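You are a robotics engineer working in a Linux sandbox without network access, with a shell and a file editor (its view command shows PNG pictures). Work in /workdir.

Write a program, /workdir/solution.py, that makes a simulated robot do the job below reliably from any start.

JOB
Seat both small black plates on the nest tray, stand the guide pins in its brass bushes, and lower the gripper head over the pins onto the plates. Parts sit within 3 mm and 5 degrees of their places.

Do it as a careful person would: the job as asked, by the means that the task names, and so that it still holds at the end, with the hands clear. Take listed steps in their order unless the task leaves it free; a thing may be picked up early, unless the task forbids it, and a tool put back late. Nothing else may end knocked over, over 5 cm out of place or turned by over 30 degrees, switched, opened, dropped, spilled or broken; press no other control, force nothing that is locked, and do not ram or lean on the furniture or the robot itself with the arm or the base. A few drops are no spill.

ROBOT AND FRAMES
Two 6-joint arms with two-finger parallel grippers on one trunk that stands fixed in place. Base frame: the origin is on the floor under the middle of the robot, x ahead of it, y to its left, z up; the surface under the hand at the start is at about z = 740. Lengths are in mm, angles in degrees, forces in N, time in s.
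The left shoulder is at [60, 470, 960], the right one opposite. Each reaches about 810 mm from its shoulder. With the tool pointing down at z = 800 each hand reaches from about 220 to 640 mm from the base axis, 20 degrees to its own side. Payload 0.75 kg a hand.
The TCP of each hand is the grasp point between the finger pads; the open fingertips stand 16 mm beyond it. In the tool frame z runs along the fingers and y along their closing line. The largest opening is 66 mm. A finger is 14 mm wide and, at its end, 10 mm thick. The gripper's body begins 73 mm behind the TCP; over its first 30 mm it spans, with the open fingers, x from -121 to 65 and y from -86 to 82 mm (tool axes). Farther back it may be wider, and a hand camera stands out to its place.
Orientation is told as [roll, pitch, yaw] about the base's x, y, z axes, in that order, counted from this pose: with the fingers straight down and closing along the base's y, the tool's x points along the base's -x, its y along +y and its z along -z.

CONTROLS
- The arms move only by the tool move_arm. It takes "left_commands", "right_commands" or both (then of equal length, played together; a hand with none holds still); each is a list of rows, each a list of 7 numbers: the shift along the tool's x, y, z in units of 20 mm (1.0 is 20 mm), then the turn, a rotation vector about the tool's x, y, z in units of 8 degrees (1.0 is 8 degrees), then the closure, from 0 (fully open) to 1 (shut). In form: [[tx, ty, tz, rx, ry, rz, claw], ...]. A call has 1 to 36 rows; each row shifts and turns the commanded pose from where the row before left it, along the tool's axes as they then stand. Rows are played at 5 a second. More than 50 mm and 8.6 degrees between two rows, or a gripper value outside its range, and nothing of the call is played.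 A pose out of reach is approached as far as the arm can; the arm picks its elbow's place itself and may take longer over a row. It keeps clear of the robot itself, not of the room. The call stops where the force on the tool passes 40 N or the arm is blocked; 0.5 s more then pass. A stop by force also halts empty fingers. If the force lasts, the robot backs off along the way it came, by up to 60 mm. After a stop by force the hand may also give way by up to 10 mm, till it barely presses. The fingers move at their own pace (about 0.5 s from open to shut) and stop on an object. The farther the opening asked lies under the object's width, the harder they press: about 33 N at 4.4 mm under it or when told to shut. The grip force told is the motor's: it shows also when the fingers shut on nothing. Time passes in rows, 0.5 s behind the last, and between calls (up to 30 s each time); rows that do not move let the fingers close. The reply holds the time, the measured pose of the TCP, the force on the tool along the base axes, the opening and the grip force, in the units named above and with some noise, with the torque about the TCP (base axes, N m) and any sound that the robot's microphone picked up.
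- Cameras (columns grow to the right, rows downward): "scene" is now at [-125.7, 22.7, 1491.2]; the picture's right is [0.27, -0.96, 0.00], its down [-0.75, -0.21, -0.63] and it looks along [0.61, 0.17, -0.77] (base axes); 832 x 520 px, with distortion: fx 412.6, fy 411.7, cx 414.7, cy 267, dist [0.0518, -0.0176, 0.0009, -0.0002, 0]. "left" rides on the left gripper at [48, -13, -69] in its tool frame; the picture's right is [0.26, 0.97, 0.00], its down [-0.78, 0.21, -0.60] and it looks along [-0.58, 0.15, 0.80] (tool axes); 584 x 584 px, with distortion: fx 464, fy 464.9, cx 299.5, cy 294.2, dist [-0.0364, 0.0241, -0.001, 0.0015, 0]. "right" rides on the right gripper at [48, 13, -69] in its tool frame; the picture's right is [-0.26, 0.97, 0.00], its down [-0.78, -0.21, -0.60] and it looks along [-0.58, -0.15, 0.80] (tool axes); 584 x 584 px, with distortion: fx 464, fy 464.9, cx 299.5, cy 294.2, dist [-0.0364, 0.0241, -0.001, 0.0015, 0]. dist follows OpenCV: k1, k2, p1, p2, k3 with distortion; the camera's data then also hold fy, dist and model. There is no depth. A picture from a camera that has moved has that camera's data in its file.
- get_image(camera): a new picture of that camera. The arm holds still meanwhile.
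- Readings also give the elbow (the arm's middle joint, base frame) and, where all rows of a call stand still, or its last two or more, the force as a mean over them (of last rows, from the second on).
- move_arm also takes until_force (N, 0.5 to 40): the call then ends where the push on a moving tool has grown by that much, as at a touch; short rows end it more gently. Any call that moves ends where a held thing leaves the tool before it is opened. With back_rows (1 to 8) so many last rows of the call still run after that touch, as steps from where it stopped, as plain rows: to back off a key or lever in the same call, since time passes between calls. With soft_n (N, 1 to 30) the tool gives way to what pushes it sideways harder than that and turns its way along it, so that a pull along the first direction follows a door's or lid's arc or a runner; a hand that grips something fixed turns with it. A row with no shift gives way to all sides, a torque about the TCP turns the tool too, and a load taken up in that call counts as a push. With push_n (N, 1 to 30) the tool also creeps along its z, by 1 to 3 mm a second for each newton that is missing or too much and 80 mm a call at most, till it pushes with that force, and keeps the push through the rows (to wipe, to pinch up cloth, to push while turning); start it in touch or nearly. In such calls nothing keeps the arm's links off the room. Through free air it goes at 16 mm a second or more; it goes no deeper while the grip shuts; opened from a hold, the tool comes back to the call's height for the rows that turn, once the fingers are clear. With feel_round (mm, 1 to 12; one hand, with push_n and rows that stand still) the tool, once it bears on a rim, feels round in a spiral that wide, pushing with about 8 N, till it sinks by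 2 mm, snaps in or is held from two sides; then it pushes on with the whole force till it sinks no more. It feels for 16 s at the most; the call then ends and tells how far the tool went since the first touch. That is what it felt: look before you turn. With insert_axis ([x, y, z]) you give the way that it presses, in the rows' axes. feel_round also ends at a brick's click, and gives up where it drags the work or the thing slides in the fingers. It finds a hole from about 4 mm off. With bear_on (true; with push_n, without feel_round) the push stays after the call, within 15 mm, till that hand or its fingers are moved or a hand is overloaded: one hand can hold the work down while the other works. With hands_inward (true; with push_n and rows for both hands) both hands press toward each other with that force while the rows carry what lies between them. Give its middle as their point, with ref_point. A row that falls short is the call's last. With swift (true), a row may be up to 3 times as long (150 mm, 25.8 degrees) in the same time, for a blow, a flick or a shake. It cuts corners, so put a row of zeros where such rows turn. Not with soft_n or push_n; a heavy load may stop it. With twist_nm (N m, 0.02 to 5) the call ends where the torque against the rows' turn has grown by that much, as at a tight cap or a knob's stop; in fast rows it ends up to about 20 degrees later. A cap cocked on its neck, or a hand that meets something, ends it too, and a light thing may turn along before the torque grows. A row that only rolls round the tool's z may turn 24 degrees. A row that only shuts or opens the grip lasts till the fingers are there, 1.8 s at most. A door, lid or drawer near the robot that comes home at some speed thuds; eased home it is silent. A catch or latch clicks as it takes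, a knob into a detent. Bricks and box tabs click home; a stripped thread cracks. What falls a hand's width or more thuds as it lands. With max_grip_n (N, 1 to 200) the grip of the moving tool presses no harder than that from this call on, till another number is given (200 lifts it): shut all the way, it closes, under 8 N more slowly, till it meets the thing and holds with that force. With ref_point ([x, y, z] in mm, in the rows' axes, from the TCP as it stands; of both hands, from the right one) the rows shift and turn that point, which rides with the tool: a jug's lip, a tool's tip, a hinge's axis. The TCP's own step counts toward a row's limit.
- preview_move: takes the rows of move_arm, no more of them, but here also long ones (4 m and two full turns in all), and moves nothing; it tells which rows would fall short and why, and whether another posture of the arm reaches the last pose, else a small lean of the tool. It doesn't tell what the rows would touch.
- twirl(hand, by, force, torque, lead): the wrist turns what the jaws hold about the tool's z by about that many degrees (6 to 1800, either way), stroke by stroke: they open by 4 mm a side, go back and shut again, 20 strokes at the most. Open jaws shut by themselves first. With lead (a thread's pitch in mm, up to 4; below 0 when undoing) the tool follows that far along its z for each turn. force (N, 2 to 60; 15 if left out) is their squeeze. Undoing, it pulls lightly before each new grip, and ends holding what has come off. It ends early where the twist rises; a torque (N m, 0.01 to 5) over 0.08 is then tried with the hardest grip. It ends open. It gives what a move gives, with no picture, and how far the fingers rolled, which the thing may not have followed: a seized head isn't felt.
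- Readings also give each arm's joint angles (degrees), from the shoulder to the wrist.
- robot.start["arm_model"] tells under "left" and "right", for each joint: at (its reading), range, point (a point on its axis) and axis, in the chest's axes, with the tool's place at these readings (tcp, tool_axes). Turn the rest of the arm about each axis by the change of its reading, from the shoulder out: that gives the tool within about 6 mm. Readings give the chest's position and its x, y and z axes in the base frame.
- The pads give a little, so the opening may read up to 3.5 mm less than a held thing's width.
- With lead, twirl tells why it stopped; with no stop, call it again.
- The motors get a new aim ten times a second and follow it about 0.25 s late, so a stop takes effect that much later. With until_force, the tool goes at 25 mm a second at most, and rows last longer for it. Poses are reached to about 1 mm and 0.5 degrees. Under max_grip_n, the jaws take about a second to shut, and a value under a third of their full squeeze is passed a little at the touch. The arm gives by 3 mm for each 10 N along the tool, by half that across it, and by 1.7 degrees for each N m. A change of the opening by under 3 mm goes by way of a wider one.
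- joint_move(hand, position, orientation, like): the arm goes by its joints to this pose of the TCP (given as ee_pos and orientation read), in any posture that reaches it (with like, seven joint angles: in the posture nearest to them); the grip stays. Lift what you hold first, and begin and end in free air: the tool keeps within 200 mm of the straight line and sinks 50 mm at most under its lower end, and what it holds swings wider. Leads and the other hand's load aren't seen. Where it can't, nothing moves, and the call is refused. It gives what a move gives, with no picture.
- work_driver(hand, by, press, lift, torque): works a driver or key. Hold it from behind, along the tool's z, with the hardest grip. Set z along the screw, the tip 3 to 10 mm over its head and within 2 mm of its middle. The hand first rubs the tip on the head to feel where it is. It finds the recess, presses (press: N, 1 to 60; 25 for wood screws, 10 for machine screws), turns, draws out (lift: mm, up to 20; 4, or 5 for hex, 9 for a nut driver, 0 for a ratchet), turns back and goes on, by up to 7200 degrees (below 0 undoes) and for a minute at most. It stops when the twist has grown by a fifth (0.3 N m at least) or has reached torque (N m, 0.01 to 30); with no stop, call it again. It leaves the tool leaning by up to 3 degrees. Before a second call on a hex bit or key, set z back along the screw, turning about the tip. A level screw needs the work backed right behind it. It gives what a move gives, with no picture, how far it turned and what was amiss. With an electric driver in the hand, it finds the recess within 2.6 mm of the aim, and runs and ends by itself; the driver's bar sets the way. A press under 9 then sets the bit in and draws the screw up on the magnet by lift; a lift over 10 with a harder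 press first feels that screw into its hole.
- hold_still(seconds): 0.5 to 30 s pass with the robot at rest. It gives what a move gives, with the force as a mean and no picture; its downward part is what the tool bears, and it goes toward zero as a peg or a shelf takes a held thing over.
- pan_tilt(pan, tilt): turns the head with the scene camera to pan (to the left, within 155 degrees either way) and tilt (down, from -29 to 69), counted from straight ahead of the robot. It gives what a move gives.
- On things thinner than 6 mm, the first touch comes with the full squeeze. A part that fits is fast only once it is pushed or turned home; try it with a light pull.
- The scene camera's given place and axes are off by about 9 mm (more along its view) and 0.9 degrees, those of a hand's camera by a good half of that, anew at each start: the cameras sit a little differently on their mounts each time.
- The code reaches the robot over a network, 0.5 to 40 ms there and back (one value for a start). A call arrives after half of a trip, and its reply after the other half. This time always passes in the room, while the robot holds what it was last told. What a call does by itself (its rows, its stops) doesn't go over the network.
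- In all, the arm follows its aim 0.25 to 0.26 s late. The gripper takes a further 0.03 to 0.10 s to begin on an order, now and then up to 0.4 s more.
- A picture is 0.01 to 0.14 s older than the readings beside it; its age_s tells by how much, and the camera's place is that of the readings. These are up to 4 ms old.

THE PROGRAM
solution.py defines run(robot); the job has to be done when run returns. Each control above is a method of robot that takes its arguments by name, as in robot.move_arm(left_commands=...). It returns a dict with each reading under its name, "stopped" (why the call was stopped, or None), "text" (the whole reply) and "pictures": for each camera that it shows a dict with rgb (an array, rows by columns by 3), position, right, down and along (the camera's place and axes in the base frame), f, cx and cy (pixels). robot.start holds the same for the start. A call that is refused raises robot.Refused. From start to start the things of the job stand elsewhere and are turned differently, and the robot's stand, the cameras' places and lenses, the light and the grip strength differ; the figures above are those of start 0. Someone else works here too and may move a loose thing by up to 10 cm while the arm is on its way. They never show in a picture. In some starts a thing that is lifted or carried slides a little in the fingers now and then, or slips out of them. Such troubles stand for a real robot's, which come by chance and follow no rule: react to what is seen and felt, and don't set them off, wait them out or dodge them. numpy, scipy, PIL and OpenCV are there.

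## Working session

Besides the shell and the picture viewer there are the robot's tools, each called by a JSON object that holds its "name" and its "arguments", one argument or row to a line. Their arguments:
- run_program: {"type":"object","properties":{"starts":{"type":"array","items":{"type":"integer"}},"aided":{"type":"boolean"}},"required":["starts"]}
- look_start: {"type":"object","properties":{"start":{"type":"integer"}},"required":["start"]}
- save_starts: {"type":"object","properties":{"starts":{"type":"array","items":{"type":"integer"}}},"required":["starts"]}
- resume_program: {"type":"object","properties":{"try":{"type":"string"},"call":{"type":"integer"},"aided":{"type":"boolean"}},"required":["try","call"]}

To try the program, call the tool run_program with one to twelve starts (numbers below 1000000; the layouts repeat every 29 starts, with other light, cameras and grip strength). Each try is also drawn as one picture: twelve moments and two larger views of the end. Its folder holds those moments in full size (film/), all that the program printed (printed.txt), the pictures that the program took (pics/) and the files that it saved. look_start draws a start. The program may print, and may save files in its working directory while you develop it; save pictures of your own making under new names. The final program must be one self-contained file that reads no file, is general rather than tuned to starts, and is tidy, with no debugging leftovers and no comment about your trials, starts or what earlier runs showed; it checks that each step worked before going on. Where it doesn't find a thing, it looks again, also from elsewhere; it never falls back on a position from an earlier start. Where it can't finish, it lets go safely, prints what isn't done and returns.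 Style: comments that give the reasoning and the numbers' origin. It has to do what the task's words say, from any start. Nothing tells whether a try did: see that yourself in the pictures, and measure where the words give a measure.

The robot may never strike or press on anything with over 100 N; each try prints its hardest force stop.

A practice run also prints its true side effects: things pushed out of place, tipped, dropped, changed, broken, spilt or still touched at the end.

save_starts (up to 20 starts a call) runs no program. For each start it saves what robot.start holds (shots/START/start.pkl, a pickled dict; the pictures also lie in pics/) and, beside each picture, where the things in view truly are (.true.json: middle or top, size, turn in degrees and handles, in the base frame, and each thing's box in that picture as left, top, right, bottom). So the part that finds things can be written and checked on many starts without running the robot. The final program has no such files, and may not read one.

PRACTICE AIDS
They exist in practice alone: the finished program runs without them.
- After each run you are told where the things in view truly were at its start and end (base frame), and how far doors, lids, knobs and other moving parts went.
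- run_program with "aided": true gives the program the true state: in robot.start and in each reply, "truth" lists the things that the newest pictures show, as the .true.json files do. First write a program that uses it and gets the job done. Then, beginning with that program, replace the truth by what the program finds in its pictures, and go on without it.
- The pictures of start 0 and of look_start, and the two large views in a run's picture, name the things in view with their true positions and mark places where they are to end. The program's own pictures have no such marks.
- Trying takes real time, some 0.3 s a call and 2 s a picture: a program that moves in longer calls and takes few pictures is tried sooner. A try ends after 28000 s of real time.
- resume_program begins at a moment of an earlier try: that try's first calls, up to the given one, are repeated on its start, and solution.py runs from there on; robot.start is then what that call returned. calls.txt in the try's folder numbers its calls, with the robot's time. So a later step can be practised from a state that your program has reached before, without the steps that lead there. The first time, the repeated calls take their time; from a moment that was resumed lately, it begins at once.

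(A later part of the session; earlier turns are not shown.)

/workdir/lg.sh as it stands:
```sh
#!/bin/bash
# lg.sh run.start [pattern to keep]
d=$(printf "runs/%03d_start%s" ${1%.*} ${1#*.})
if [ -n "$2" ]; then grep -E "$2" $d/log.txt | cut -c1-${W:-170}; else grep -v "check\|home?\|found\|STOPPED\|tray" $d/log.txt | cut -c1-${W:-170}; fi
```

{"name": "run_program", "arguments": {
  "starts": [0,6,7,8,11,12],
  "aided": true
}}

```text
start 0: the program ran to its end; ended at 439 s after 227 calls; force stops 0; side effects: none; picture: runs/024_start0/film.png
truly, at the start (base frame, mm): small black plate middle [563.0, 62.0, 744.0], turned -99.0 degrees; guide pin middle [277.0, 21.0, 792.0], turned -91.0 degrees; small black plate middle [345.0, -114.0, 752.0], turned -159.0 degrees; guide pin middle [327.0, 20.0, 792.0], turned -91.0 degrees; gripper head middle [567.0, 254.0, 793.0], turned 59.0 degrees; red plug middle [392.0, 401.0, 746.0], turned -90.0 degrees; nest tray middle [315.0, 190.0, 757.0], turned -90.0 degrees; blue plug middle [324.0, 401.0, 746.0], turned -90.0 degrees; parking stand middle [556.0, 193.0, 761.0], turned -90.0 degrees; pin block middle [302.0, 21.0, 752.0], turned -91.0 degrees; case middle [301.0, -176.0, 748.0], turned -106.0 degrees; yellow plug middle [256.0, 401.0, 746.0], turned -90.0 degrees; red plug middle [426.0, 491.0, 746.0], turned -90.0 degrees; blue plug middle [358.0, 491.0, 746.0], turned -90.0 degrees; yellow plug middle [290.0, 491.0, 746.0], turned -90.0 degrees; ribbed rest middle [455.0, 65.0, 748.0], turned -90.0 degrees
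truly, at the end (base frame, mm): small black plate middle [315.0, 222.0, 772.0], turned 90.0 degrees; guide pin middle [315.0, 275.0, 801.0], turned -90.0 degrees; small black plate middle [315.0, 158.0, 772.0], turned 90.0 degrees; guide pin middle [315.0, 107.0, 801.0], turned -90.0 degrees; gripper head middle [315.0, 191.0, 821.0], turned -90.0 degrees; blue plug middle [358.0, 491.0, 746.0], turned -90.0 degrees; yellow plug middle [290.0, 491.0, 746.0], turned -90.0 degrees; brown mailer middle [353.0, -465.0, 741.0], turned -90.0 degrees; brown mailer right front ear middle [280.0, -565.0, 741.0], turned to -0.0 degrees (shut 90.0, open 0.0); brown mailer right outer wall middle [353.0, -578.0, 741.0], turned to -0.0 degrees (shut 90.0, open 0.0); brown mailer front wall middle [279.0, -465.0, 741.0], turned to 0.0 degrees (shut 90.0, open 0.0); brown mailer right wall top middle [353.0, -610.0, 741.0], turned to -0.0 degrees (shut 90.0, open 0.0); red plug middle [426.0, 491.0, 746.0], turned -90.0 degrees; brown mailer right back ear middle [426.0, -565.0, 741.0], turned to 0.0 degrees (shut 90.0, open 0.0); blue plug middle [324.0, 401.0, 746.0], turned -90.0 degrees; brown mailer back wall middle [428.0, -465.0, 741.0], turned to -0.0 degrees (shut 90.0, open 0.0)
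truly, parts that move: brown mailer right outer wall turns from 90 (shut) to 0 (open) degrees: -0 at the start, -0 to -0 on the way, -0 at the end; brown mailer right front ear turns from 90 (shut) to 0 (open) degrees: -0 at the start, -0 to -0 on the way, -0 at the end; brown mailer front wall turns from 90 (shut) to 0 (open) degrees: 0 at the start, 0 to 0 on the way, 0 at the end; brown mailer right wall top turns from 90 (shut) to 0 (open) degrees: -0 at the start, -0 to -0 on the way, -0 at the end; brown mailer right back ear turns from 90 (shut) to 0 (open) degrees: 0 at the start, 0 to 0 on the way, 0 at the end; brown mailer back wall turns from 90 (shut) to 0 (open) degrees: -0 at the start, -0 to -0 on the way, -0 at the end; brown mailer right inner wall turns from 90 (shut) to 0 (open) degrees: -0 at the start, -0 to -0 on the way, -0 at the end; brown mailer left front ear turns from 90 (shut) to 0 (open) degrees: -0 at the start, -0 to -0 on the way, -0 at the end
The plates are seated, the pins stand in the bushes, and the head rests on the plates.
calls 228 pics 50 cpu 88

start 6: the program ran to its end; ended at 581 s after 303 calls; force stops 0; side effects: none; picture: runs/024_start6/film.png
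truly, at the start (base frame, mm): small black plate middle [343.0, -209.0, 753.0], turned 0.0 degrees; guide pin middle [326.0, -83.0, 792.0], turned -85.0 degrees; small black plate middle [530.0, -160.0, 744.0], turned 102.0 degrees; guide pin middle [376.0, -78.0, 792.0], turned -85.0 degrees; gripper head middle [535.0, 187.0, 785.0], turned -112.0 degrees; nest tray middle [365.0, 90.0, 757.0], turned -90.0 degrees; pin block middle [351.0, -81.0, 752.0], turned -85.0 degrees; case middle [337.0, -289.0, 748.0], turned -70.0 degrees; case middle [490.0, -255.0, 748.0], turned -92.0 degrees; ribbed rest middle [505.0, -35.0, 748.0], turned -90.0 degrees; blue plug middle [374.0, 301.0, 746.0], turned -90.0 degrees; yellow plug middle [306.0, 301.0, 746.0], turned -90.0 degrees; parking stand middle [605.0, 95.0, 761.0], turned -90.0 degrees; red plug middle [442.0, 301.0, 746.0], turned -90.0 degrees; brown mailer left inner wall middle [403.0, -389.0, 741.0], turned to -0.0 degrees (shut 90.0, open 0.0); brown mailer left wall top middle [403.0, -420.0, 741.0], turned to -0.0 degrees (shut 90.0, open 0.0)
truly, at the end (base frame, mm): small black plate middle [365.0, 122.0, 772.0], turned -90.0 degrees; guide pin middle [366.0, 173.0, 801.0], turned -31.0 degrees; small black plate middle [365.0, 58.0, 772.0], turned 90.0 degrees; guide pin middle [366.0, 5.0, 801.0], turned -92.0 degrees; gripper head middle [366.0, 89.0, 821.0], turned 90.0 degrees; brown mailer front wall middle [329.0, -565.0, 741.0], turned to 0.0 degrees (shut 90.0, open 0.0); brown mailer left front ear middle [330.0, -465.0, 741.0], turned to -0.0 degrees (shut 90.0, open 0.0); brown mailer middle [403.0, -565.0, 741.0], turned -90.0 degrees; brown mailer left outer wall middle [403.0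, -452.0, 741.0], turned to -0.0 degrees (shut 90.0, open 0.0); yellow plug middle [340.0, 391.0, 746.0], turned -90.0 degrees; brown mailer left wall top middle [403.0, -420.0, 741.0], turned to -0.0 degrees (shut 90.0, open 0.0); blue plug middle [408.0, 391.0, 746.0], turned -90.0 degrees; brown mailer right front ear middle [330.0, -665.0, 741.0], turned to -0.0 degrees (shut 90.0, open 0.0); brown mailer back wall middle [478.0, -565.0, 741.0], turned to -0.0 degrees (shut 90.0, open 0.0); brown mailer left inner wall middle [403.0, -389.0, 741.0], turned to -0.0 degrees (shut 90.0, open 0.0); brown mailer left back ear middle [476.0, -465.0, 741.0], turned to 0.0 degrees (shut 90.0, open 0.0)
truly, parts that move: brown mailer left inner wall turns from 90 (shut) to 0 (open) degrees: -0 at the start, -0 to -0 on the way, -0 at the end; brown mailer left wall top turns from 90 (shut) to 0 (open) degrees: -0 at the start, -0 to -0 on the way, -0 at the end; brown mailer front wall turns from 90 (shut) to 0 (open) degrees: 0 at the start, 0 to 0 on the way, 0 at the end; brown mailer left front ear turns from 90 (shut) to 0 (open) degrees: -0 at the start, -0 to -0 on the way, -0 at the end; brown mailer left outer wall turns from 90 (shut) to 0 (open) degrees: -0 at the start, -0 to -0 on the way, -0 at the end; brown mailer right front ear turns from 90 (shut) to 0 (open) degrees: -0 at the start, -0 to -0 on the way, -0 at the end; brown mailer back wall turns from 90 (shut) to 0 (open) degrees: -0 at the start, -0 to -0 on the way, -0 at the end; brown mailer left back ear turns from 90 (shut) to 0 (open) degrees: 0 at the start, 0 to 0 on the way, 0 at the end
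The plates are seated, the pins stand in the bushes, and the head rests on the plates.
calls 304 pics 61 cpu 124

start 7: the program ran to its end; ended at 500 s after 270 calls; force stops 0; side effects: none; picture: runs/024_start7/film.png
truly, at the start (base frame, mm): small black plate middle [536.0, -135.0, 753.0], turned -110.0 degrees; guide pin middle [314.0, -122.0, 792.0], turned -85.0 degrees; small black plate middle [379.0, -230.0, 752.0], turned -166.0 degrees; guide pin middle [364.0, -118.0, 792.0], turned -85.0 degrees; gripper head middle [465.0, 115.0, 785.0], turned -81.0 degrees; nest tray middle [315.0, 40.0, 757.0], turned -90.0 degrees; case middle [387.0, -325.0, 748.0], turned -121.0 degrees; red plug middle [392.0, 251.0, 746.0], turned -90.0 degrees; parking stand middle [555.0, 45.0, 761.0], turned -90.0 degrees; blue plug middle [324.0, 251.0, 746.0], turned -90.0 degrees; brown mailer left inner wall middle [353.0, -439.0, 741.0], turned to -0.0 degrees (shut 90.0, open 0.0); brown mailer left wall top middle [353.0, -470.0, 741.0], turned to -0.0 degrees (shut 90.0, open 0.0); yellow plug middle [256.0, 251.0, 746.0], turned -90.0 degrees; brown mailer left back ear middle [426.0, -515.0, 741.0], turned to 0.0 degrees (shut 90.0, open 0.0); brown mailer left lid wing middle [500.0, -522.0, 741.0], turned to 0.0 degrees (shut 90.0, open 0.0); ribbed rest middle [467.0, -90.0, 748.0], turned -91.0 degrees
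truly, at the end (base frame, mm): small black plate middle [315.0, 72.0, 772.0], turned -90.0 degrees; guide pin middle [365.0, 200.0, 746.0], turned -66.0 degrees; small black plate middle [315.0, 8.0, 772.0], turned -90.0 degrees; guide pin middle [315.0, -44.0, 801.0], turned -91.0 degrees; gripper head middle [465.0, 115.0, 785.0], turned -81.0 degrees; brown mailer left outer wall middle [353.0, -502.0, 741.0], turned to -0.0 degrees (shut 90.0, open 0.0); brown mailer left front ear middle [280.0, -515.0, 741.0], turned to -0.0 degrees (shut 90.0, open 0.0); brown mailer left wall top middle [353.0, -470.0, 741.0], turned to -0.0 degrees (shut 90.0, open 0.0); brown mailer left inner wall middle [353.0, -439.0, 741.0], turned to -0.0 degrees (shut 90.0, open 0.0); brown mailer middle [353.0, -615.0, 741.0], turned -90.0 degrees; brown mailer left back ear middle [426.0, -515.0, 741.0], turned to 0.0 degrees (shut 90.0, open 0.0); brown mailer front wall middle [279.0, -615.0, 741.0], turned to 0.0 degrees (shut 90.0, open 0.0); brown mailer back wall middle [428.0, -615.0, 741.0], turned to -0.0 degrees (shut 90.0, open 0.0); brown mailer left lid wing middle [500.0, -522.0, 741.0], turned to 0.0 degrees (shut 90.0, open 0.0); blue plug middle [358.0, 341.0, 746.0], turned -90.0 degrees; yellow plug middle [290.0, 341.0, 746.0], turned -90.0 degrees
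truly, parts that move: brown mailer left inner wall turns from 90 (shut) to 0 (open) degrees: -0 at the start, -0 to -0 on the way, -0 at the end; brown mailer left wall top turns from 90 (shut) to 0 (open) degrees: -0 at the start, -0 to -0 on the way, -0 at the end; brown mailer left back ear turns from 90 (shut) to 0 (open) degrees: 0 at the start, 0 to 0 on the way, 0 at the end; brown mailer left lid wing turns from 90 (shut) to 0 (open) degrees: 0 at the start, 0 to 0 on the way, 0 at the end; brown mailer left outer wall turns from 90 (shut) to 0 (open) degrees: -0 at the start, -0 to -0 on the way, -0 at the end; brown mailer left front ear turns from 90 (shut) to 0 (open) degrees: -0 at the start, -0 to -0 on the way, -0 at the end; brown mailer front wall turns from 90 (shut) to 0 (open) degrees: 0 at the start, 0 to 0 on the way, 0 at the end; brown mailer back wall turns from 90 (shut) to 0 (open) degrees: -0 at the start, -0 to -0 on the way, -0 at the end
Trouble: the pin doesn't go in.
Trouble: the pin couldn't be brought to its place as it was held.
Stopped because no hand can bring the pin to its place. Not in place: pin, head.
calls 271 pics 50 cpu 120

start 8: the program ran to its end; ended at 675 s after 339 calls; force stops 1, the hardest at 40 N; side effects: none; picture: runs/024_start8/film.png
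truly, at the start (base frame, mm): small black plate middle [500.0, -35.0, 755.0], turned -27.0 degrees; guide pin middle [312.0, 35.0, 792.0], turned -115.0 degrees; small black plate middle [499.0, 214.0, 744.0], turned 137.0 degrees; guide pin middle [357.0, 14.0, 792.0], turned -115.0 degrees; gripper head middle [686.0, 208.0, 785.0], turned -102.0 degrees; case middle [370.0, -155.0, 748.0], turned -87.0 degrees; pin block middle [334.0, 25.0, 752.0], turned -115.0 degrees; nest tray middle [365.0, 190.0, 757.0], turned -90.0 degrees; case middle [490.0, -155.0, 748.0], turned -92.0 degrees; ribbed rest middle [487.0, 42.0, 748.0], turned -95.0 degrees; brown mailer left inner wall middle [403.0, -289.0, 741.0], turned to -0.0 degrees (shut 90.0, open 0.0); blue plug middle [374.0, 401.0, 746.0], turned -90.0 degrees; yellow plug middle [306.0, 401.0, 746.0], turned -90.0 degrees; red plug middle [442.0, 401.0, 746.0], turned -90.0 degrees; brown mailer left wall top middle [403.0, -320.0, 741.0], turned to -0.0 degrees (shut 90.0, open 0.0); parking stand middle [605.0, 195.0, 761.0], turned -90.0 degrees
truly, at the end (base frame, mm): small black plate middle [365.0, 222.0, 772.0], turned -90.0 degrees; guide pin middle [365.0, 106.0, 801.0], turned 76.0 degrees; small black plate middle [365.0, 158.0, 772.0], turned -90.0 degrees; guide pin middle [366.0, 274.0, 801.0], turned 75.0 degrees; gripper head middle [366.0, 191.0, 821.0], turned -90.0 degrees; yellow plug middle [340.0, 491.0, 746.0], turned -90.0 degrees; brown mailer right front ear middle [330.0, -565.0, 741.0], turned to -0.0 degrees (shut 90.0, open 0.0); blue plug middle [408.0, 491.0, 746.0], turned -90.0 degrees; brown mailer front wall middle [329.0, -465.0, 741.0], turned to 0.0 degrees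 (shut 90.0, open 0.0); brown mailer right outer wall middle [403.0, -578.0, 741.0], turned to -0.0 degrees (shut 90.0, open 0.0); brown mailer middle [403.0, -465.0, 741.0], turned -90.0 degrees; yellow plug middle [306.0, 401.0, 746.0], turned -90.0 degrees; blue plug middle [374.0, 401.0, 746.0], turned -90.0 degrees; brown mailer right wall top middle [403.0, -610.0, 741.0], turned to -0.0 degrees (shut 90.0, open 0.0); red plug middle [476.0, 491.0, 746.0], turned -90.0 degrees; brown mailer right inner wall middle [403.0, -641.0, 741.0], turned to -0.0 degrees (shut 90.0, open 0.0)
truly, parts that move: brown mailer left inner wall turns from 90 (shut) to 0 (open) degrees: -0 at the start, -0 to -0 on the way, -0 at the end; brown mailer left wall top turns from 90 (shut) to 0 (open) degrees: -0 at the start, -0 to -0 on the way, -0 at the end; brown mailer right front ear turns from 90 (shut) to 0 (open) degrees: -0 at the start, -0 to -0 on the way, -0 at the end; brown mailer front wall turns from 90 (shut) to 0 (open) degrees: 0 at the start, 0 to 0 on the way, 0 at the end; brown mailer right outer wall turns from 90 (shut) to 0 (open) degrees: -0 at the start, -0 to -0 on the way, -0 at the end; brown mailer right wall top turns from 90 (shut) to 0 (open) degrees: -0 at the start, -0 to -0 on the way, -0 at the end; brown mailer right inner wall turns from 90 (shut) to 0 (open) degrees: -0 at the start, -0 to -0 on the way, -0 at the end; brown mailer left front ear turns from 90 (shut) to 0 (open) degrees: -0 at the start, -0 to -0 on the way, -0 at the end
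Trouble: the right arm was stopped on its way: stopped in row 9 (right hand): the held thing left the tool; the commanded pose is now the measured one.
Trouble: the plate slipped out of the fingers.
Trouble: the plate is no longer where it was.
Trouble: the left arm was stopped on its way: stopped in row 11 (left hand): the force on the tool passed its limit at 40 N (the readings are from after the stop); the commanded pose is now the measured one.
The plates are seated, the pins stand in the bushes, and the head rests on the plates.
calls 340 pics 72 cpu 153

start 11: the program ran to its end; ended at 641 s after 339 calls; force stops 0; side effects: none; picture: runs/024_start11/film.png
truly, at the start (base frame, mm): small black plate middle [556.0, 41.0, 744.0], turned -28.0 degrees; guide pin middle [282.0, -8.0, 792.0], turned -110.0 degrees; small black plate middle [438.0, -32.0, 752.0], turned 59.0 degrees; guide pin middle [329.0, -25.0, 792.0], turned -110.0 degrees; gripper head middle [478.0, 321.0, 760.0], turned -148.0 degrees; pin block middle [306.0, -16.0, 752.0], turned -110.0 degrees; case middle [320.0, -155.0, 748.0], turned -87.0 degrees; nest tray middle [315.0, 190.0, 757.0], turned -90.0 degrees; red plug middle [392.0, 402.0, 746.0], turned -90.0 degrees; blue plug middle [324.0, 402.0, 746.0], turned -90.0 degrees; case middle [440.0, -155.0, 748.0], turned -92.0 degrees; yellow plug middle [256.0, 402.0, 746.0], turned -90.0 degrees; ribbed rest middle [446.0, 69.0, 748.0], turned -87.0 degrees; parking stand middle [555.0, 195.0, 761.0], turned -90.0 degrees; brown mailer left inner wall middle [353.0, -289.0, 741.0], turned to -0.0 degrees (shut 90.0, open 0.0); blue plug middle [358.0, 492.0, 746.0], turned -90.0 degrees
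truly, at the end (base frame, mm): small black plate middle [315.0, 158.0, 772.0], turned 90.0 degrees; guide pin middle [315.0, 106.0, 801.0], turned 89.0 degrees; small black plate middle [315.0, 222.0, 772.0], turned -90.0 degrees; guide pin middle [315.0, 274.0, 801.0], turned 82.0 degrees; gripper head middle [315.0, 190.0, 821.0], turned -90.0 degrees; blue plug middle [358.0, 492.0, 746.0], turned -90.0 degrees; yellow plug middle [290.0, 492.0, 746.0], turned -90.0 degrees; brown mailer middle [353.0, -465.0, 741.0], turned -90.0 degrees; brown mailer right outer wall middle [353.0, -577.0, 741.0], turned to -0.0 degrees (shut 90.0, open 0.0); brown mailer right front ear middle [280.0, -564.0, 741.0], turned to -0.0 degrees (shut 90.0, open 0.0); brown mailer front wall middle [279.0, -465.0, 741.0], turned to 0.0 degrees (shut 90.0, open 0.0); red plug middle [426.0, 492.0, 746.0], turned -90.0 degrees; brown mailer right wall top middle [353.0, -610.0, 741.0], turned to -0.0 degrees (shut 90.0, open 0.0); brown mailer right back ear middle [426.0, -564.0, 741.0], turned to 0.0 degrees (shut 90.0, open 0.0); blue plug middle [324.0, 402.0, 746.0], turned -90.0 degrees; brown mailer back wall middle [428.0, -465.0, 741.0], turned to -0.0 degrees (shut 90.0, open 0.0)
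truly, parts that move: brown mailer left inner wall turns from 90 (shut) to 0 (open) degrees: -0 at the start, -0 to -0 on the way, -0 at the end; brown mailer right outer wall turns from 90 (shut) to 0 (open) degrees: -0 at the start, -0 to -0 on the way, -0 at the end; brown mailer right front ear turns from 90 (shut) to 0 (open) degrees: -0 at the start, -0 to -0 on the way, -0 at the end; brown mailer front wall turns from 90 (shut) to 0 (open) degrees: 0 at the start, 0 to 0 on the way, 0 at the end; brown mailer right wall top turns from 90 (shut) to 0 (open) degrees: -0 at the start, -0 to -0 on the way, -0 at the end; brown mailer right back ear turns from 90 (shut) to 0 (open) degrees: 0 at the start, 0 to 0 on the way, 0 at the end; brown mailer back wall turns from 90 (shut) to 0 (open) degrees: -0 at the start, -0 to -0 on the way, -0 at the end; brown mailer right inner wall turns from 90 (shut) to 0 (open) degrees: -0 at the start, -0 to -0 on the way, -0 at the end
Trouble: the left arm was stopped on its way: stopped in row 16 (left hand): the held thing left the tool; the commanded pose is now the measured one.
The plates are seated, the pins stand in the bushes, and the head rests on the plates.
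calls 340 pics 66 cpu 130

start 12: the program ran to its end; ended at 1680 s after 949 calls; force stops 0; side effects: none; picture: runs/024_start12/film.png
truly, at the start (base frame, mm): small black plate middle [466.0, 229.0, 757.0], turned -5.0 degrees; guide pin middle [320.0, 29.0, 792.0], turned -111.0 degrees; small black plate middle [331.0, -86.0, 753.0], turned 39.0 degrees; guide pin middle [367.0, 11.0, 792.0], turned -111.0 degrees; gripper head middle [682.0, 225.0, 788.0], turned 123.0 degrees; red plug middle [442.0, 401.0, 746.0], turned -90.0 degrees; blue plug middle [374.0, 401.0, 746.0], turned -90.0 degrees; pin block middle [343.0, 20.0, 752.0], turned -111.0 degrees; yellow plug middle [306.0, 401.0, 746.0], turned -90.0 degrees; blue plug middle [408.0, 491.0, 746.0], turned -90.0 degrees; red plug middle [476.0, 491.0, 746.0], turned -90.0 degrees; case middle [355.0, -161.0, 748.0], turned -96.0 degrees; yellow plug middle [340.0, 491.0, 746.0], turned -90.0 degrees; nest tray middle [365.0, 190.0, 757.0], turned -90.0 degrees; ribbed rest middle [495.0, 171.0, 748.0], turned -91.0 degrees; parking stand middle [622.0, 241.0, 761.0], turned -103.0 degrees
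truly, at the end (base frame, mm): small black plate middle [365.0, 222.0, 772.0], turned -90.0 degrees; guide pin middle [365.0, 106.0, 801.0], turned 105.0 degrees; small black plate middle [365.0, 158.0, 772.0], turned 90.0 degrees; guide pin middle [365.0, 274.0, 801.0], turned 75.0 degrees; gripper head middle [365.0, 190.0, 821.0], turned 90.0 degrees; yellow plug middle [340.0, 491.0, 746.0], turned -90.0 degrees; brown mailer right front ear middle [330.0, -565.0, 741.0], turned to -0.0 degrees (shut 90.0, open 0.0); brown mailer front wall middle [329.0, -465.0, 741.0], turned to 0.0 degrees (shut 90.0, open 0.0); blue plug middle [408.0, 491.0, 746.0], turned -90.0 degrees; brown mailer middle [403.0, -465.0, 741.0], turned -90.0 degrees; brown mailer right outer wall middle [403.0, -578.0, 741.0], turned to -0.0 degrees (shut 90.0, open 0.0); yellow plug middle [306.0, 401.0, 746.0], turned -90.0 degrees; blue plug middle [374.0, 401.0, 746.0], turned -90.0 degrees; brown mailer right wall top middle [403.0, -610.0, 741.0], turned to -0.0 degrees (shut 90.0, open 0.0); red plug middle [476.0, 491.0, 746.0], turned -90.0 degrees; brown mailer right inner wall middle [403.0, -641.0, 741.0], turned to -0.0 degrees (shut 90.0, open 0.0)
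truly, parts that move: brown mailer right front ear turns from 90 (shut) to 0 (open) degrees: -0 at the start, -0 to -0 on the way, -0 at the end; brown mailer front wall turns from 90 (shut) to 0 (open) degrees: 0 at the start, 0 to 0 on the way, 0 at the end; brown mailer right outer wall turns from 90 (shut) to 0 (open) degrees: -0 at the start, -0 to -0 on the way, -0 at the end; brown mailer right wall top turns from 90 (shut) to 0 (open) degrees: -0 at the start, -0 to -0 on the way, -0 at the end; brown mailer right inner wall turns from 90 (shut) to 0 (open) degrees: -0 at the start, -0 to -0 on the way, -0 at the end; brown mailer left front ear turns from 90 (shut) to 0 (open) degrees: -0 at the start, -0 to -0 on the way, -0 at the end; brown mailer right back ear turns from 90 (shut) to 0 (open) degrees: 0 at the start, 0 to 0 on the way, 0 at the end; brown mailer back wall turns from 90 (shut) to 0 (open) degrees: -0 at the start, -0 to -0 on the way, -0 at the end
The plates are seated, the pins stand in the bushes, and the head rests on the plates.
calls 950 pics 171 cpu 344
```

```bash
cd /workdir; W=150 ./lg.sh 24.7 | awk '/PLAN pin/{c++} c>=1' | head -70
```

```text
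[139] PLAN pin 0 0.92 ('left', 12, 24, 28)
[146] hover pin 0.62 60 moved [-0.2  0.8  0.3] ([314.0, -122.0, 792.0], -85.0, 0)
[150] down [ 0.1 -0.9  0.7 -0.3 -0.2 -0. ] [-1.4  4.7  0.7]
[152] hover pin 0.65 60 moved [ 0.6 -1.   0.2] ([314.0, -122.0, 792.0], -85.0, 0)
[153] shut 10.90 [-0.6  0.1  0.5] [-2.4  7.3  1.5]
[156] held 0.54 0.71 36 w 10.90 [ 3.7  0.1  7.5 -1.4 -5.3  0.6] [ 310.9 -119.6  828. ] ([315.0, -122.0, 834.0], -85.0, 0)
[156] PUT True 0.00 28.90 [-0.1 84.  60.5]
[159] held 0.78 0.78 35 w 10.90 [-0.2  0.1  0.2  0.2  0.2 -0.1] [307.1 120.9 854.6] ([313.0, 119.0, 861.0], -46.0, 6)
[161] near [-0.3 -0.2 24.5 -0.2  0.2  0.3] [-1.3  3.2 -0.6]
[162] down [ 1.  -1.3 12.4 -0.3 -0.4 -0.5] [0.7 0.3 0.7]
[163] down [ 1.4 -1.7 12.6 -0.3 -0.5 -0.6] [-0.5  0.7  2.6]
[166] held 0.78 0.78 35 w 10.90 [-0.2  0.  -0.4  0.1  0.4 -0. ] [308.8 126.1 849.2] ([315.0, 124.0, 855.0], -46.0, 5)
[174] near [-0.7 -0.  25.  -0.  -0.2  0. ] [-0.4  3.1 -0.6]
[175] down [ 0.7 -2.7 13.6 -0.3 -0.2 -0.3] [ 1.7 -0.8  1.8]
[176] down [ 1.  -1.8 13.  -0.1 -0.2 -0.3] [-0.9  1.1  3.7]
[179] held 0.77 0.77 34 w 10.90 [-0.2  0.1  0.3 -0.1  0.2  0. ] [309.7 124.8 847.7] ([315.0, 122.0, 855.0], -46.0, 5)
[185] near [ 0.1 -0.6 24.9 -0.2 -0.2  0.1] [-0.3  1.4 -1.1]
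[186] down [ 1.2 -0.4 12.8 -0.2 -0.4 -0.1] [0.2 1.  1.5]
[187] down [ 2.4 -1.3 12.8 -0.5 -0.7 -0.3] [0.  1.1 4.1]
[190] held 0.76 0.76 36 w 11.10 [ 0.2  0.  -0.2 -0.1  1.2  0.1] [309.7 127.5 848. ] ([316.0, 125.0, 855.0], -47.0, 6)
[192] near [-0.2  0.1 23.7  0.4 -0.3 -0.3] [ 0.9 -1.   0.7]
[193] down [ 3.9 -2.2 13.5 -0.6 -1.1 -0.4] [ 0.4 -0.2  2. ]
[194] down [ 3.9 -2.7 13.6 -0.7 -1.1 -0.5] [0.1 0.4 3.8]
[197] held 0.78 0.78 35 w 11.10 [-0.2  0.2  0.8 -0.1  0.4  0. ] [311.6 126.1 848.3] ([317.0, 124.0, 856.0], -48.0, 5)
[206] near [ 1.1 -1.2 25.1 -0.1 -0.   0. ] [ 1.1 -2.6 -2.4]
[207] down [ 1.2 -0.7 12.4  0.   0.  -0.4] [ 1.4 -0.5  3. ]
[208] down [ 1.2 -0.7 12.4  0.3 -0.5 -0.3] [-0.1  1.3  3.6]
[211] held 0.74 0.74 34 w 11.10 [-0.2  0.  -0.4  0.1  0.7 -0. ] [309.1 127.7 848.3] ([314.0, 125.0, 856.0], -48.0, 6)
[214] near [-0.2  0.1 24.  -0.2 -0.3 -0.1] [ 0.6 -0.9  0.6]
[215] down [-0.6  0.3 13.   0.1 -0.1 -0.5] [0.5 0.2 2.4]
[216] down [-0.1  0.7 12.6  0.3 -0.4 -0.5] [-0.1  0.6  2.3]
[217] MISHAP the pin doesn't go in
[221] held 0.79 0.79 34 w 11.10 [-0.2  0.  -0.1  0.   0.5 -0. ] [309.9 127.  867.8] ([315.0, 124.0, 875.0], -48.0, 5)
[225] MISHAP the pin couldn't be brought to its place as it was held
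[238] PLAN pin 0 inf None
[238] PLAN pin 1 0.00 ('right', 12, 1, 28)
[243] hover pin 0.75 60 moved [0.8 0.6 0.5] ([364.0, -118.0, 792.0], -86.0, 0)
[245] down [ 0.6 -0.6  0.4  0.  -0.1  0.2] [0.5 1.1 0.8]
[247] hover pin 0.60 60 moved [ 0.3  0.2 -0.1] ([364.0, -118.0, 792.0], -86.0, 0)
[248] shut 11.40 [ 0.3 -1.1 -0.3] [0.8 0.7 7.6]
[251] held 0.68 0.68 39 w 11.40 [0.9 0.  0.5 0.2 1.1 0. ] [ 360.4 -116.1  834.3] ([365.0, -118.0, 834.0], -86.0, 0)
[251] PUT True 0.00 29.40 [  0.1 -84.   60.5]
[254] held 0.69 0.69 34 w 11.40 [-0.4 -0.2 -0.7  0.8 -1.7 -0. ] [307.4 -41.2 852.5] ([312.0, -43.0, 852.0], -91.0, 0)
[263] near [ 0.2 -1.1 22.5 -0.1  0.1  0.2] [-2.7 -4.5 -0.8]
[264] down [ 1.9 -0.6  0.4 -0.1  0.  -0. ] [-0.2 -4.   4.8]
[268] after 0.80 60 [0.2 0.1 1. ] tilt 0.10 True ([315.0, -44.0, 801.0], -91.0, 0)
[268] PLAN pin 0 inf None
```

```bash
cd /workdir && W=130 ./lg.sh 24.12 "PLAN|PUT|MISHAP|after|CLEAR" | head -90
```

```text
[73] PLAN plate 1 3.07 ('left', 46, 23, 62)
[92] PUT True 0.00 63.30 [ -0.1 -32.   32. ]
[106] after 0.82 72 [ 0.1 -0.3 -0.1] tilt 0.36 True ([365.0, 158.0, 772.0], 90.0, 0)
[106] PLAN plate 0 0.50 ('left', 46, 4, 62)
[120] PUT True 0.50 59.30 [ 0.1 32.  32. ]
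[141] after 0.90 104 [-0.1  0.3 -0.5] tilt 0.28 True ([365.0, 222.0, 772.0], -90.0, 0)
[141] PLAN pin 0 0.00 ('left', 12, 1, 28)
[158] PUT True 0.00 29.70 [ 0.3 84.  60.5]
[168] after 0.83 60 [ 0.5  0.2 -0. ] tilt 0.18 True ([365.0, 274.0, 801.0], 76.0, 0)
[168] PLAN pin 0 0.00 ('left', 12, 1, 28)
[183] PUT True 0.00 29.20 [ -0.3 -84.   60.5]
[197] PUT True 0.00 29.20 [ -0.3 -84.   60.5]
[211] after 0.77 60 [-0.1  0.2  1.1] tilt 0.44 True ([365.0, 106.0, 801.0], 107.0, 0)
[211] PLAN head 0 7.40 ('left', 40, 40, 56)
[227] PUT True 0.00 57.80 [-0.  -0.  81.4]
[258] after 0.78 153 [-0.4  0.9  1. ] tilt 0.07 True ([364.0, 192.0, 821.0], -90.0, 0)
[268] CLEAR head True
[280] PUT False 6.49 57.90 [ 64.  128.   45.4]
[299] after 0.76 165 [ 0.3 -0.9 -2. ] tilt 0.32 True ([428.0, 318.0, 785.0], 0.0, 0)
[299] PLAN plate 0 2.90 ('left', 46, 23, 58)
[313] PUT True 0.57 59.30 [ -0.1 -32.   32. ]
[337] after 0.94 144 [ 0.4 -0.7 -0.3] tilt 0.23 True ([365.0, 158.0, 772.0], -90.0, 0)
[337] PLAN head 0 0.00 ('left', 40, 0, 56)
[356] PUT True 0.00 57.50 [-0.  -0.  81.4]
[368] after 0.79 155 [-0.3 -0.   0.2] tilt 0.07 True ([365.0, 190.0, 821.0], 90.0, 0)
[378] CLEAR head True
[395] PUT False 6.49 57.60 [ 64.  128.   45.4]
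[407] after 0.78 157 [ 1.4 -0.9 -1.7] tilt 0.31 True ([429.0, 318.0, 785.0], 1.0, 0)
[407] PLAN plate 0 2.89 ('left', 46, 23, 58)
[425] PUT True 0.51 59.00 [ -0.1 -32.   32. ]
[446] after 0.79 141 [ 0.6 -1.1  0.4] tilt 0.36 True ([365.0, 158.0, 772.0], -90.0, 0)
[446] PLAN head 0 0.00 ('left', 40, 0, 56)
[462] PUT True 0.00 57.80 [-0.  -0.  81.4]
[495] after 0.79 154 [-0.6  0.8 -0.5] tilt 0.16 True ([364.0, 191.0, 821.0], 90.0, 0)
[505] CLEAR head True
[518] PUT False 6.49 57.70 [ 64.  128.   45.4]
[529] after 0.79 164 [ 0.7  1.1 -1.5] tilt 0.42 True ([428.0, 319.0, 785.0], 1.0, 0)
[529] PLAN plate 0 2.90 ('left', 46, 23, 58)
[545] PUT True 0.56 59.20 [ -0.1 -32.   32. ]
[568] after 0.95 144 [ 0.5 -0.3 -0.2] tilt 0.19 True ([365.0, 158.0, 772.0], 90.0, 0)
[568] PLAN head 0 0.00 ('left', 40, 0, 56)
[584] PUT True 0.00 57.70 [-0.  -0.  81.4]
[604] after 0.77 159 [ 0.2  1.2 -0.6] tilt 0.18 True ([364.0, 191.0, 821.0], 90.0, 0)
[614] CLEAR head True
[628] PUT False 6.49 58.00 [ 64.  128.   45.4]
[642] after 0.75 154 [-0.3  0.4 -2. ] tilt 0.37 True ([427.0, 319.0, 785.0], 0.0, 0)
[642] PLAN plate 0 2.89 ('left', 46, 23, 58)
[661] PUT True 0.55 59.20 [ -0.1 -32.   32. ]
[675] after 0.94 145 [ 0.7 -0.4 -0.1] tilt 0.23 True ([365.0, 158.0, 772.0], -90.0, 0)
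[675] PLAN head 0 0.00 ('left', 40, 0, 56)
[690] PUT True 0.00 57.80 [-0.  -0.  81.4]
[702] after 0.76 159 [ 1.4 -1.   0.1] tilt 0.06 True ([366.0, 189.0, 821.0], 90.0, 0)
[712] CLEAR head True
[725] PUT False 6.49 57.60 [ 64.  128.   45.4]
[742] after 0.75 162 [ 2.4 -0.5 -2. ] tilt 0.37 False ([430.0, 318.0, 785.0], 0.0, 0)
[742] PLAN plate 0 2.89 ('left', 46, 24, 58)
[758] PUT True 0.54 59.30 [ -0.1 -32.   32. ]
[769] after 0.93 142 [ 0.2 -0.4 -0.3] tilt 0.22 True ([365.0, 158.0, 772.0], 90.0, 0)
[769] PLAN head 0 0.00 ('left', 40, 0, 56)
[783] PUT True 0.00 57.60 [-0.  -0.  81.4]
[798] after 0.77 157 [ 1.1 -0.6  0.2] tilt 0.18 True ([365.0, 190.0, 821.0], 90.0, 0)
[808] CLEAR head True
[821] PUT False 6.49 57.80 [ 64.  128.   45.4]
[840] after 0.75 154 [ 3.1 -2.2 -1.3] tilt 0.25 False ([432.0, 316.0, 785.0], 1.0, 0)
[840] PLAN plate 0 2.89 ('left', 46, 24, 58)
[857] PUT True 0.52 59.00 [ -0.1 -32.   32. ]
[890] PUT True 1.57 56.00 [ -0.1 -32.   32. ]
[903] after 0.81 136 [ 0.8 -1.   0.3] tilt 0.22 True ([365.0, 158.0, 772.0], 90.0, 0)
[903] PLAN head 0 0.07 ('left', 40, 0, 56)
[920] PUT True 0.00 57.80 [-0.  -0.  81.4]
[937] after 0.77 158 [ 0.1 -0.2 -0.4] tilt 0.05 True ([365.0, 190.0, 821.0], 90.0, 0)
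```

```bash
cd /workdir && ./lg.sh 24.12 "^\[(268|378|505|712|947|948|949)\].*(check plate|found|home)"; echo; W=150 ./lg.sh 24.8 | awk '/MISHAP the right arm/{c++} c>=1' | head -42; cat ev.py
```

```text
[268]   check plate 0.86 295 [-0.1 -0.1 -2.3  2.3  0.9 -0.2]
[268]   check plate 0.71 291 [ 0.4 -0.  -1.1 -0.2  1.5 -0.2]
[378]   check plate 0.72 289 [ 0.8  0.  -0.3  0.1  1.1 -0.1]
[378]   check plate 0.85 296 [-0.2 -0.3 -1.9 -2.6 -0.7 -0.2]
[505]   check plate 0.71 291 [ 0.5  0.2 -0.7 -0.1  0.6 -0.1]
[505]   check plate 0.88 296 [ 0.4  0.1 -2.3  2.4  0.8 -0.3]
[712]   check plate 0.69 290 [ 1.   0.1 -0.5  0.   0.6 -0.1]
[712]   check plate 0.84 297 [-0.6 -0.3 -1.5 -3.1 -0.5 -0.3]
[947]   check plate 0.75 289 [ 0.6  0.  -1.2 -0.   1.7 -0. ]
[947]   check plate 0.86 297 [ 0.8  0.1 -1.   3.3 -0.3  0.1]

[87] MISHAP the right arm was stopped on its way: stopped in row 9 (right hand): the held thing left the tool; the commanded pose is now the measured 
[102] PLAN plate 0 9.90 ('right', 46, 25, 58)
[107] hover plate 0.93 132 moved [ 0.7  0.6 -0.7] ([457.0, -44.0, 752.0], -70.0, 22)
[111] down [ 2.5 -0.8  2.9  0.1 -0.1 -0.6] [-4.  -5.5  6.9]
[113] hover plate 0.88 133 moved [-0.3 -0.1 -0.2] ([457.0, -44.0, 752.0], -70.0, 22)
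[114] shut 45.10 [ 2.8 -0.7  3.1] [-3.9 -4.6  3.6]
[117] MISHAP the plate slipped out of the fingers
[131] PLAN plate 0 9.90 ('right', 46, 25, 58)
[136] hover plate 0.14 120 moved [-3.3  1.5 -0.5] ([457.0, -73.0, 744.0], -73.0, 0)
[136] MISHAP the plate is no longer where it was
[149] PLAN plate 0 12.04 ('right', 46, 23, 55.0)
[154] hover plate 0.86 139 moved [ 0.5 -0.2 -0.9] ([457.0, -73.0, 744.0], -73.0, 0)
[159] down [ 0.8  0.1  1.6 -0.  -0.2 -0. ] [-1.3 -2.4  1. ]
[161] hover plate 0.87 136 moved [-0.4 -0.  -0.2] ([457.0, -73.0, 744.0], -73.0, 0)
[162] shut 45.30 [ 1.1 -0.2  1.7] [-0.3 -0.6  0.9]
[165] held 0.83 0.83 127 w 45.30 [-0.6 -0.1  0.4 -0.3 -0.  -0.1] [457.6 -69.9 788.2] ([457.0, -74.0, 788.0], -73.0, 0)
[165] PUT False 8.59 63.30 [ 128.  -128.    20.1]
[168] held 0.89 0.89 127 w 45.30 [ 0.1  0.   0.   0.1 -0.   0. ] [490.4  64.4 777.4] ([490.0, 60.0, 777.0], -30.0, 0)
[171] near [-0.6  0.3  6.7  0.   0.2  0. ] [ 4.9  6.  -3.3]
[172] down [-0.3  1.8  0.2  0.2 -0.3  0.4] [ 0.4 -0.2  3.5]
[176] after 0.93 139 [-0.   1.8  0.3] tilt 0.11 False ([492.0, 63.0, 760.0], -30.0, 0)
[176] PLAN plate 0 0.92 ('left', 46, 12, 62)
[183] hover plate 0.91 114 moved [-0.5 -0.2 -1.3] ([492.0, 63.0, 760.0], -30.0, 0)
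[185] down [ 0.2 -0.6  0.7 -0.2 -0.   0. ] [-2.3  3.6  2.7]
[187] hover plate 0.95 129 moved [ 0.4 -0.4  1.3] ([492.0, 63.0, 760.0], -30.0, 0)
[188] shut 45.60 [-0.1 -0.2 -0.6] [-7.1  5.9  4.2]
[191] held 0.88 0.88 121 w 45.60 [-0.2  0.2  1.2 -0.  -0.  -0.1] [491.5  66.8 800.7] ([491.0, 62.0, 802.0], -30.0, 0)
[191] PUT True 0.00 63.60 [-0.2 32.  32. ]
[195] held 0.91 0.91 125 w 45.20 [-1.  -0.1  3.9 -0.3  0.6 -0. ] [363.7 225.2 787. ] ([365.0, 222.0, 787.0], -90.0, 0)
[199] near [-0.1 -0.1  5.3 -0.  -0.   0. ] [ 3.4 -2.6 -2.9]
[200] down [ 1.1  0.3 -0.1 -0.1 -0.3 -0. ] [0.9 1.1 8.9]
[204] after 0.95 119 [ 0.  -0.1 -0.3] tilt 0.17 True ([365.0, 222.0, 772.0], -90.0, 0)
[204] PLAN plate 0 0.78 ('left', 46, 0, 62)
[210] hover plate 0.96 113 moved [-0.2 -0.7 -0.9] ([499.0, 214.0, 744.0], 137.0, 0)
[212] down [-0.2 -0.1  0.3 -0.   0.  -0. ] [ 0.9 -0.1  1. ]
[214] hover plate 0.92 131 moved [-0.6 -0.2  0.1] ([499.0, 214.0, 744.0], 137.0, 0)
[215] shut 45.40 [-0.1  0.4 -0.3] [-1.7  0.5  4.4]
[218] held 0.91 0.91 122 w 45.40 [ 0.6  0.  -0.4 -0.4  0.1  0. ] [498.2 218.2 786.1] ([500.0, 214.0, 787.0], 137.0, 0)
[218] PUT True 0.50 59.40 [  0.2 -32.   32. ]
[222] held 0.93 0.93 123 w 45.40 [-0.1 -0.1  0.1 -0.5  0.2 -0. ] [364.8 161.  793.3] ([365.0, 158.0, 794.0], -90.0, 1)
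[227] near [ 0.5 -0.3  8.   0.1 -0.2  0. ] [-1.8  3.6 -0.1]
[228] down [ 0.4 -0.2  0.4 -0.1 -0.1 -0.2] [0.1 0.1 4.3]
# ev.py run cols scale idx...  : fitted things drawn into the kept views
from lib import *
SH={s.name:s for s in(TRAY,PLATE,PIN,BLOCK,HEAD,STAND,REST,CASE)}
def events(n):
    out=[]
    for tag,call,rgb,focal,centre,clear,camera,th in pickle.load(open(rundir(n)+'/ev.pkl','rb')):
        v=View.__new__(View); v.rgb,v.focal,v.centre,v.clear,v.camera=rgb,focal,centre,clear,camera; v.size=np.array(rgb.shape[1::-1]); v.smooth=cv2.GaussianBlur(rgb.astype('f4'),(0,0),.7)
        out.append((tag,call,v,[Thing(SH[a],b) for a,b in th]))
    return out
if __name__=='__main__':
    E=events(sys.argv[1])
    if len(sys.argv)<3: print([(i,e[0],e[1]) for i,e in enumerate(E)]); sys.exit()
    T=[]
    for a in sys.argv[4:]:
        bare=a.endswith('b'); a=a.rstrip('b')
        for tag,call,v,th in ([E[int(a)]] if a[0]!='c' else [e for e in E if e[1]==int(a[1:])][-1:]):
            im=draw(v,[] if bare else th,float(sys.argv[3])); cv2.putText(im,'%s %d'%(tag,call),(3,14),0,.5,(0,255,255),1); T.append(im)
    grid(T,int(sys.argv[2]))
```

```bash
cd /workdir && python ev.py 24.7 4 1.2 c146 c152 c156 c159
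```

```text
(no output)
```

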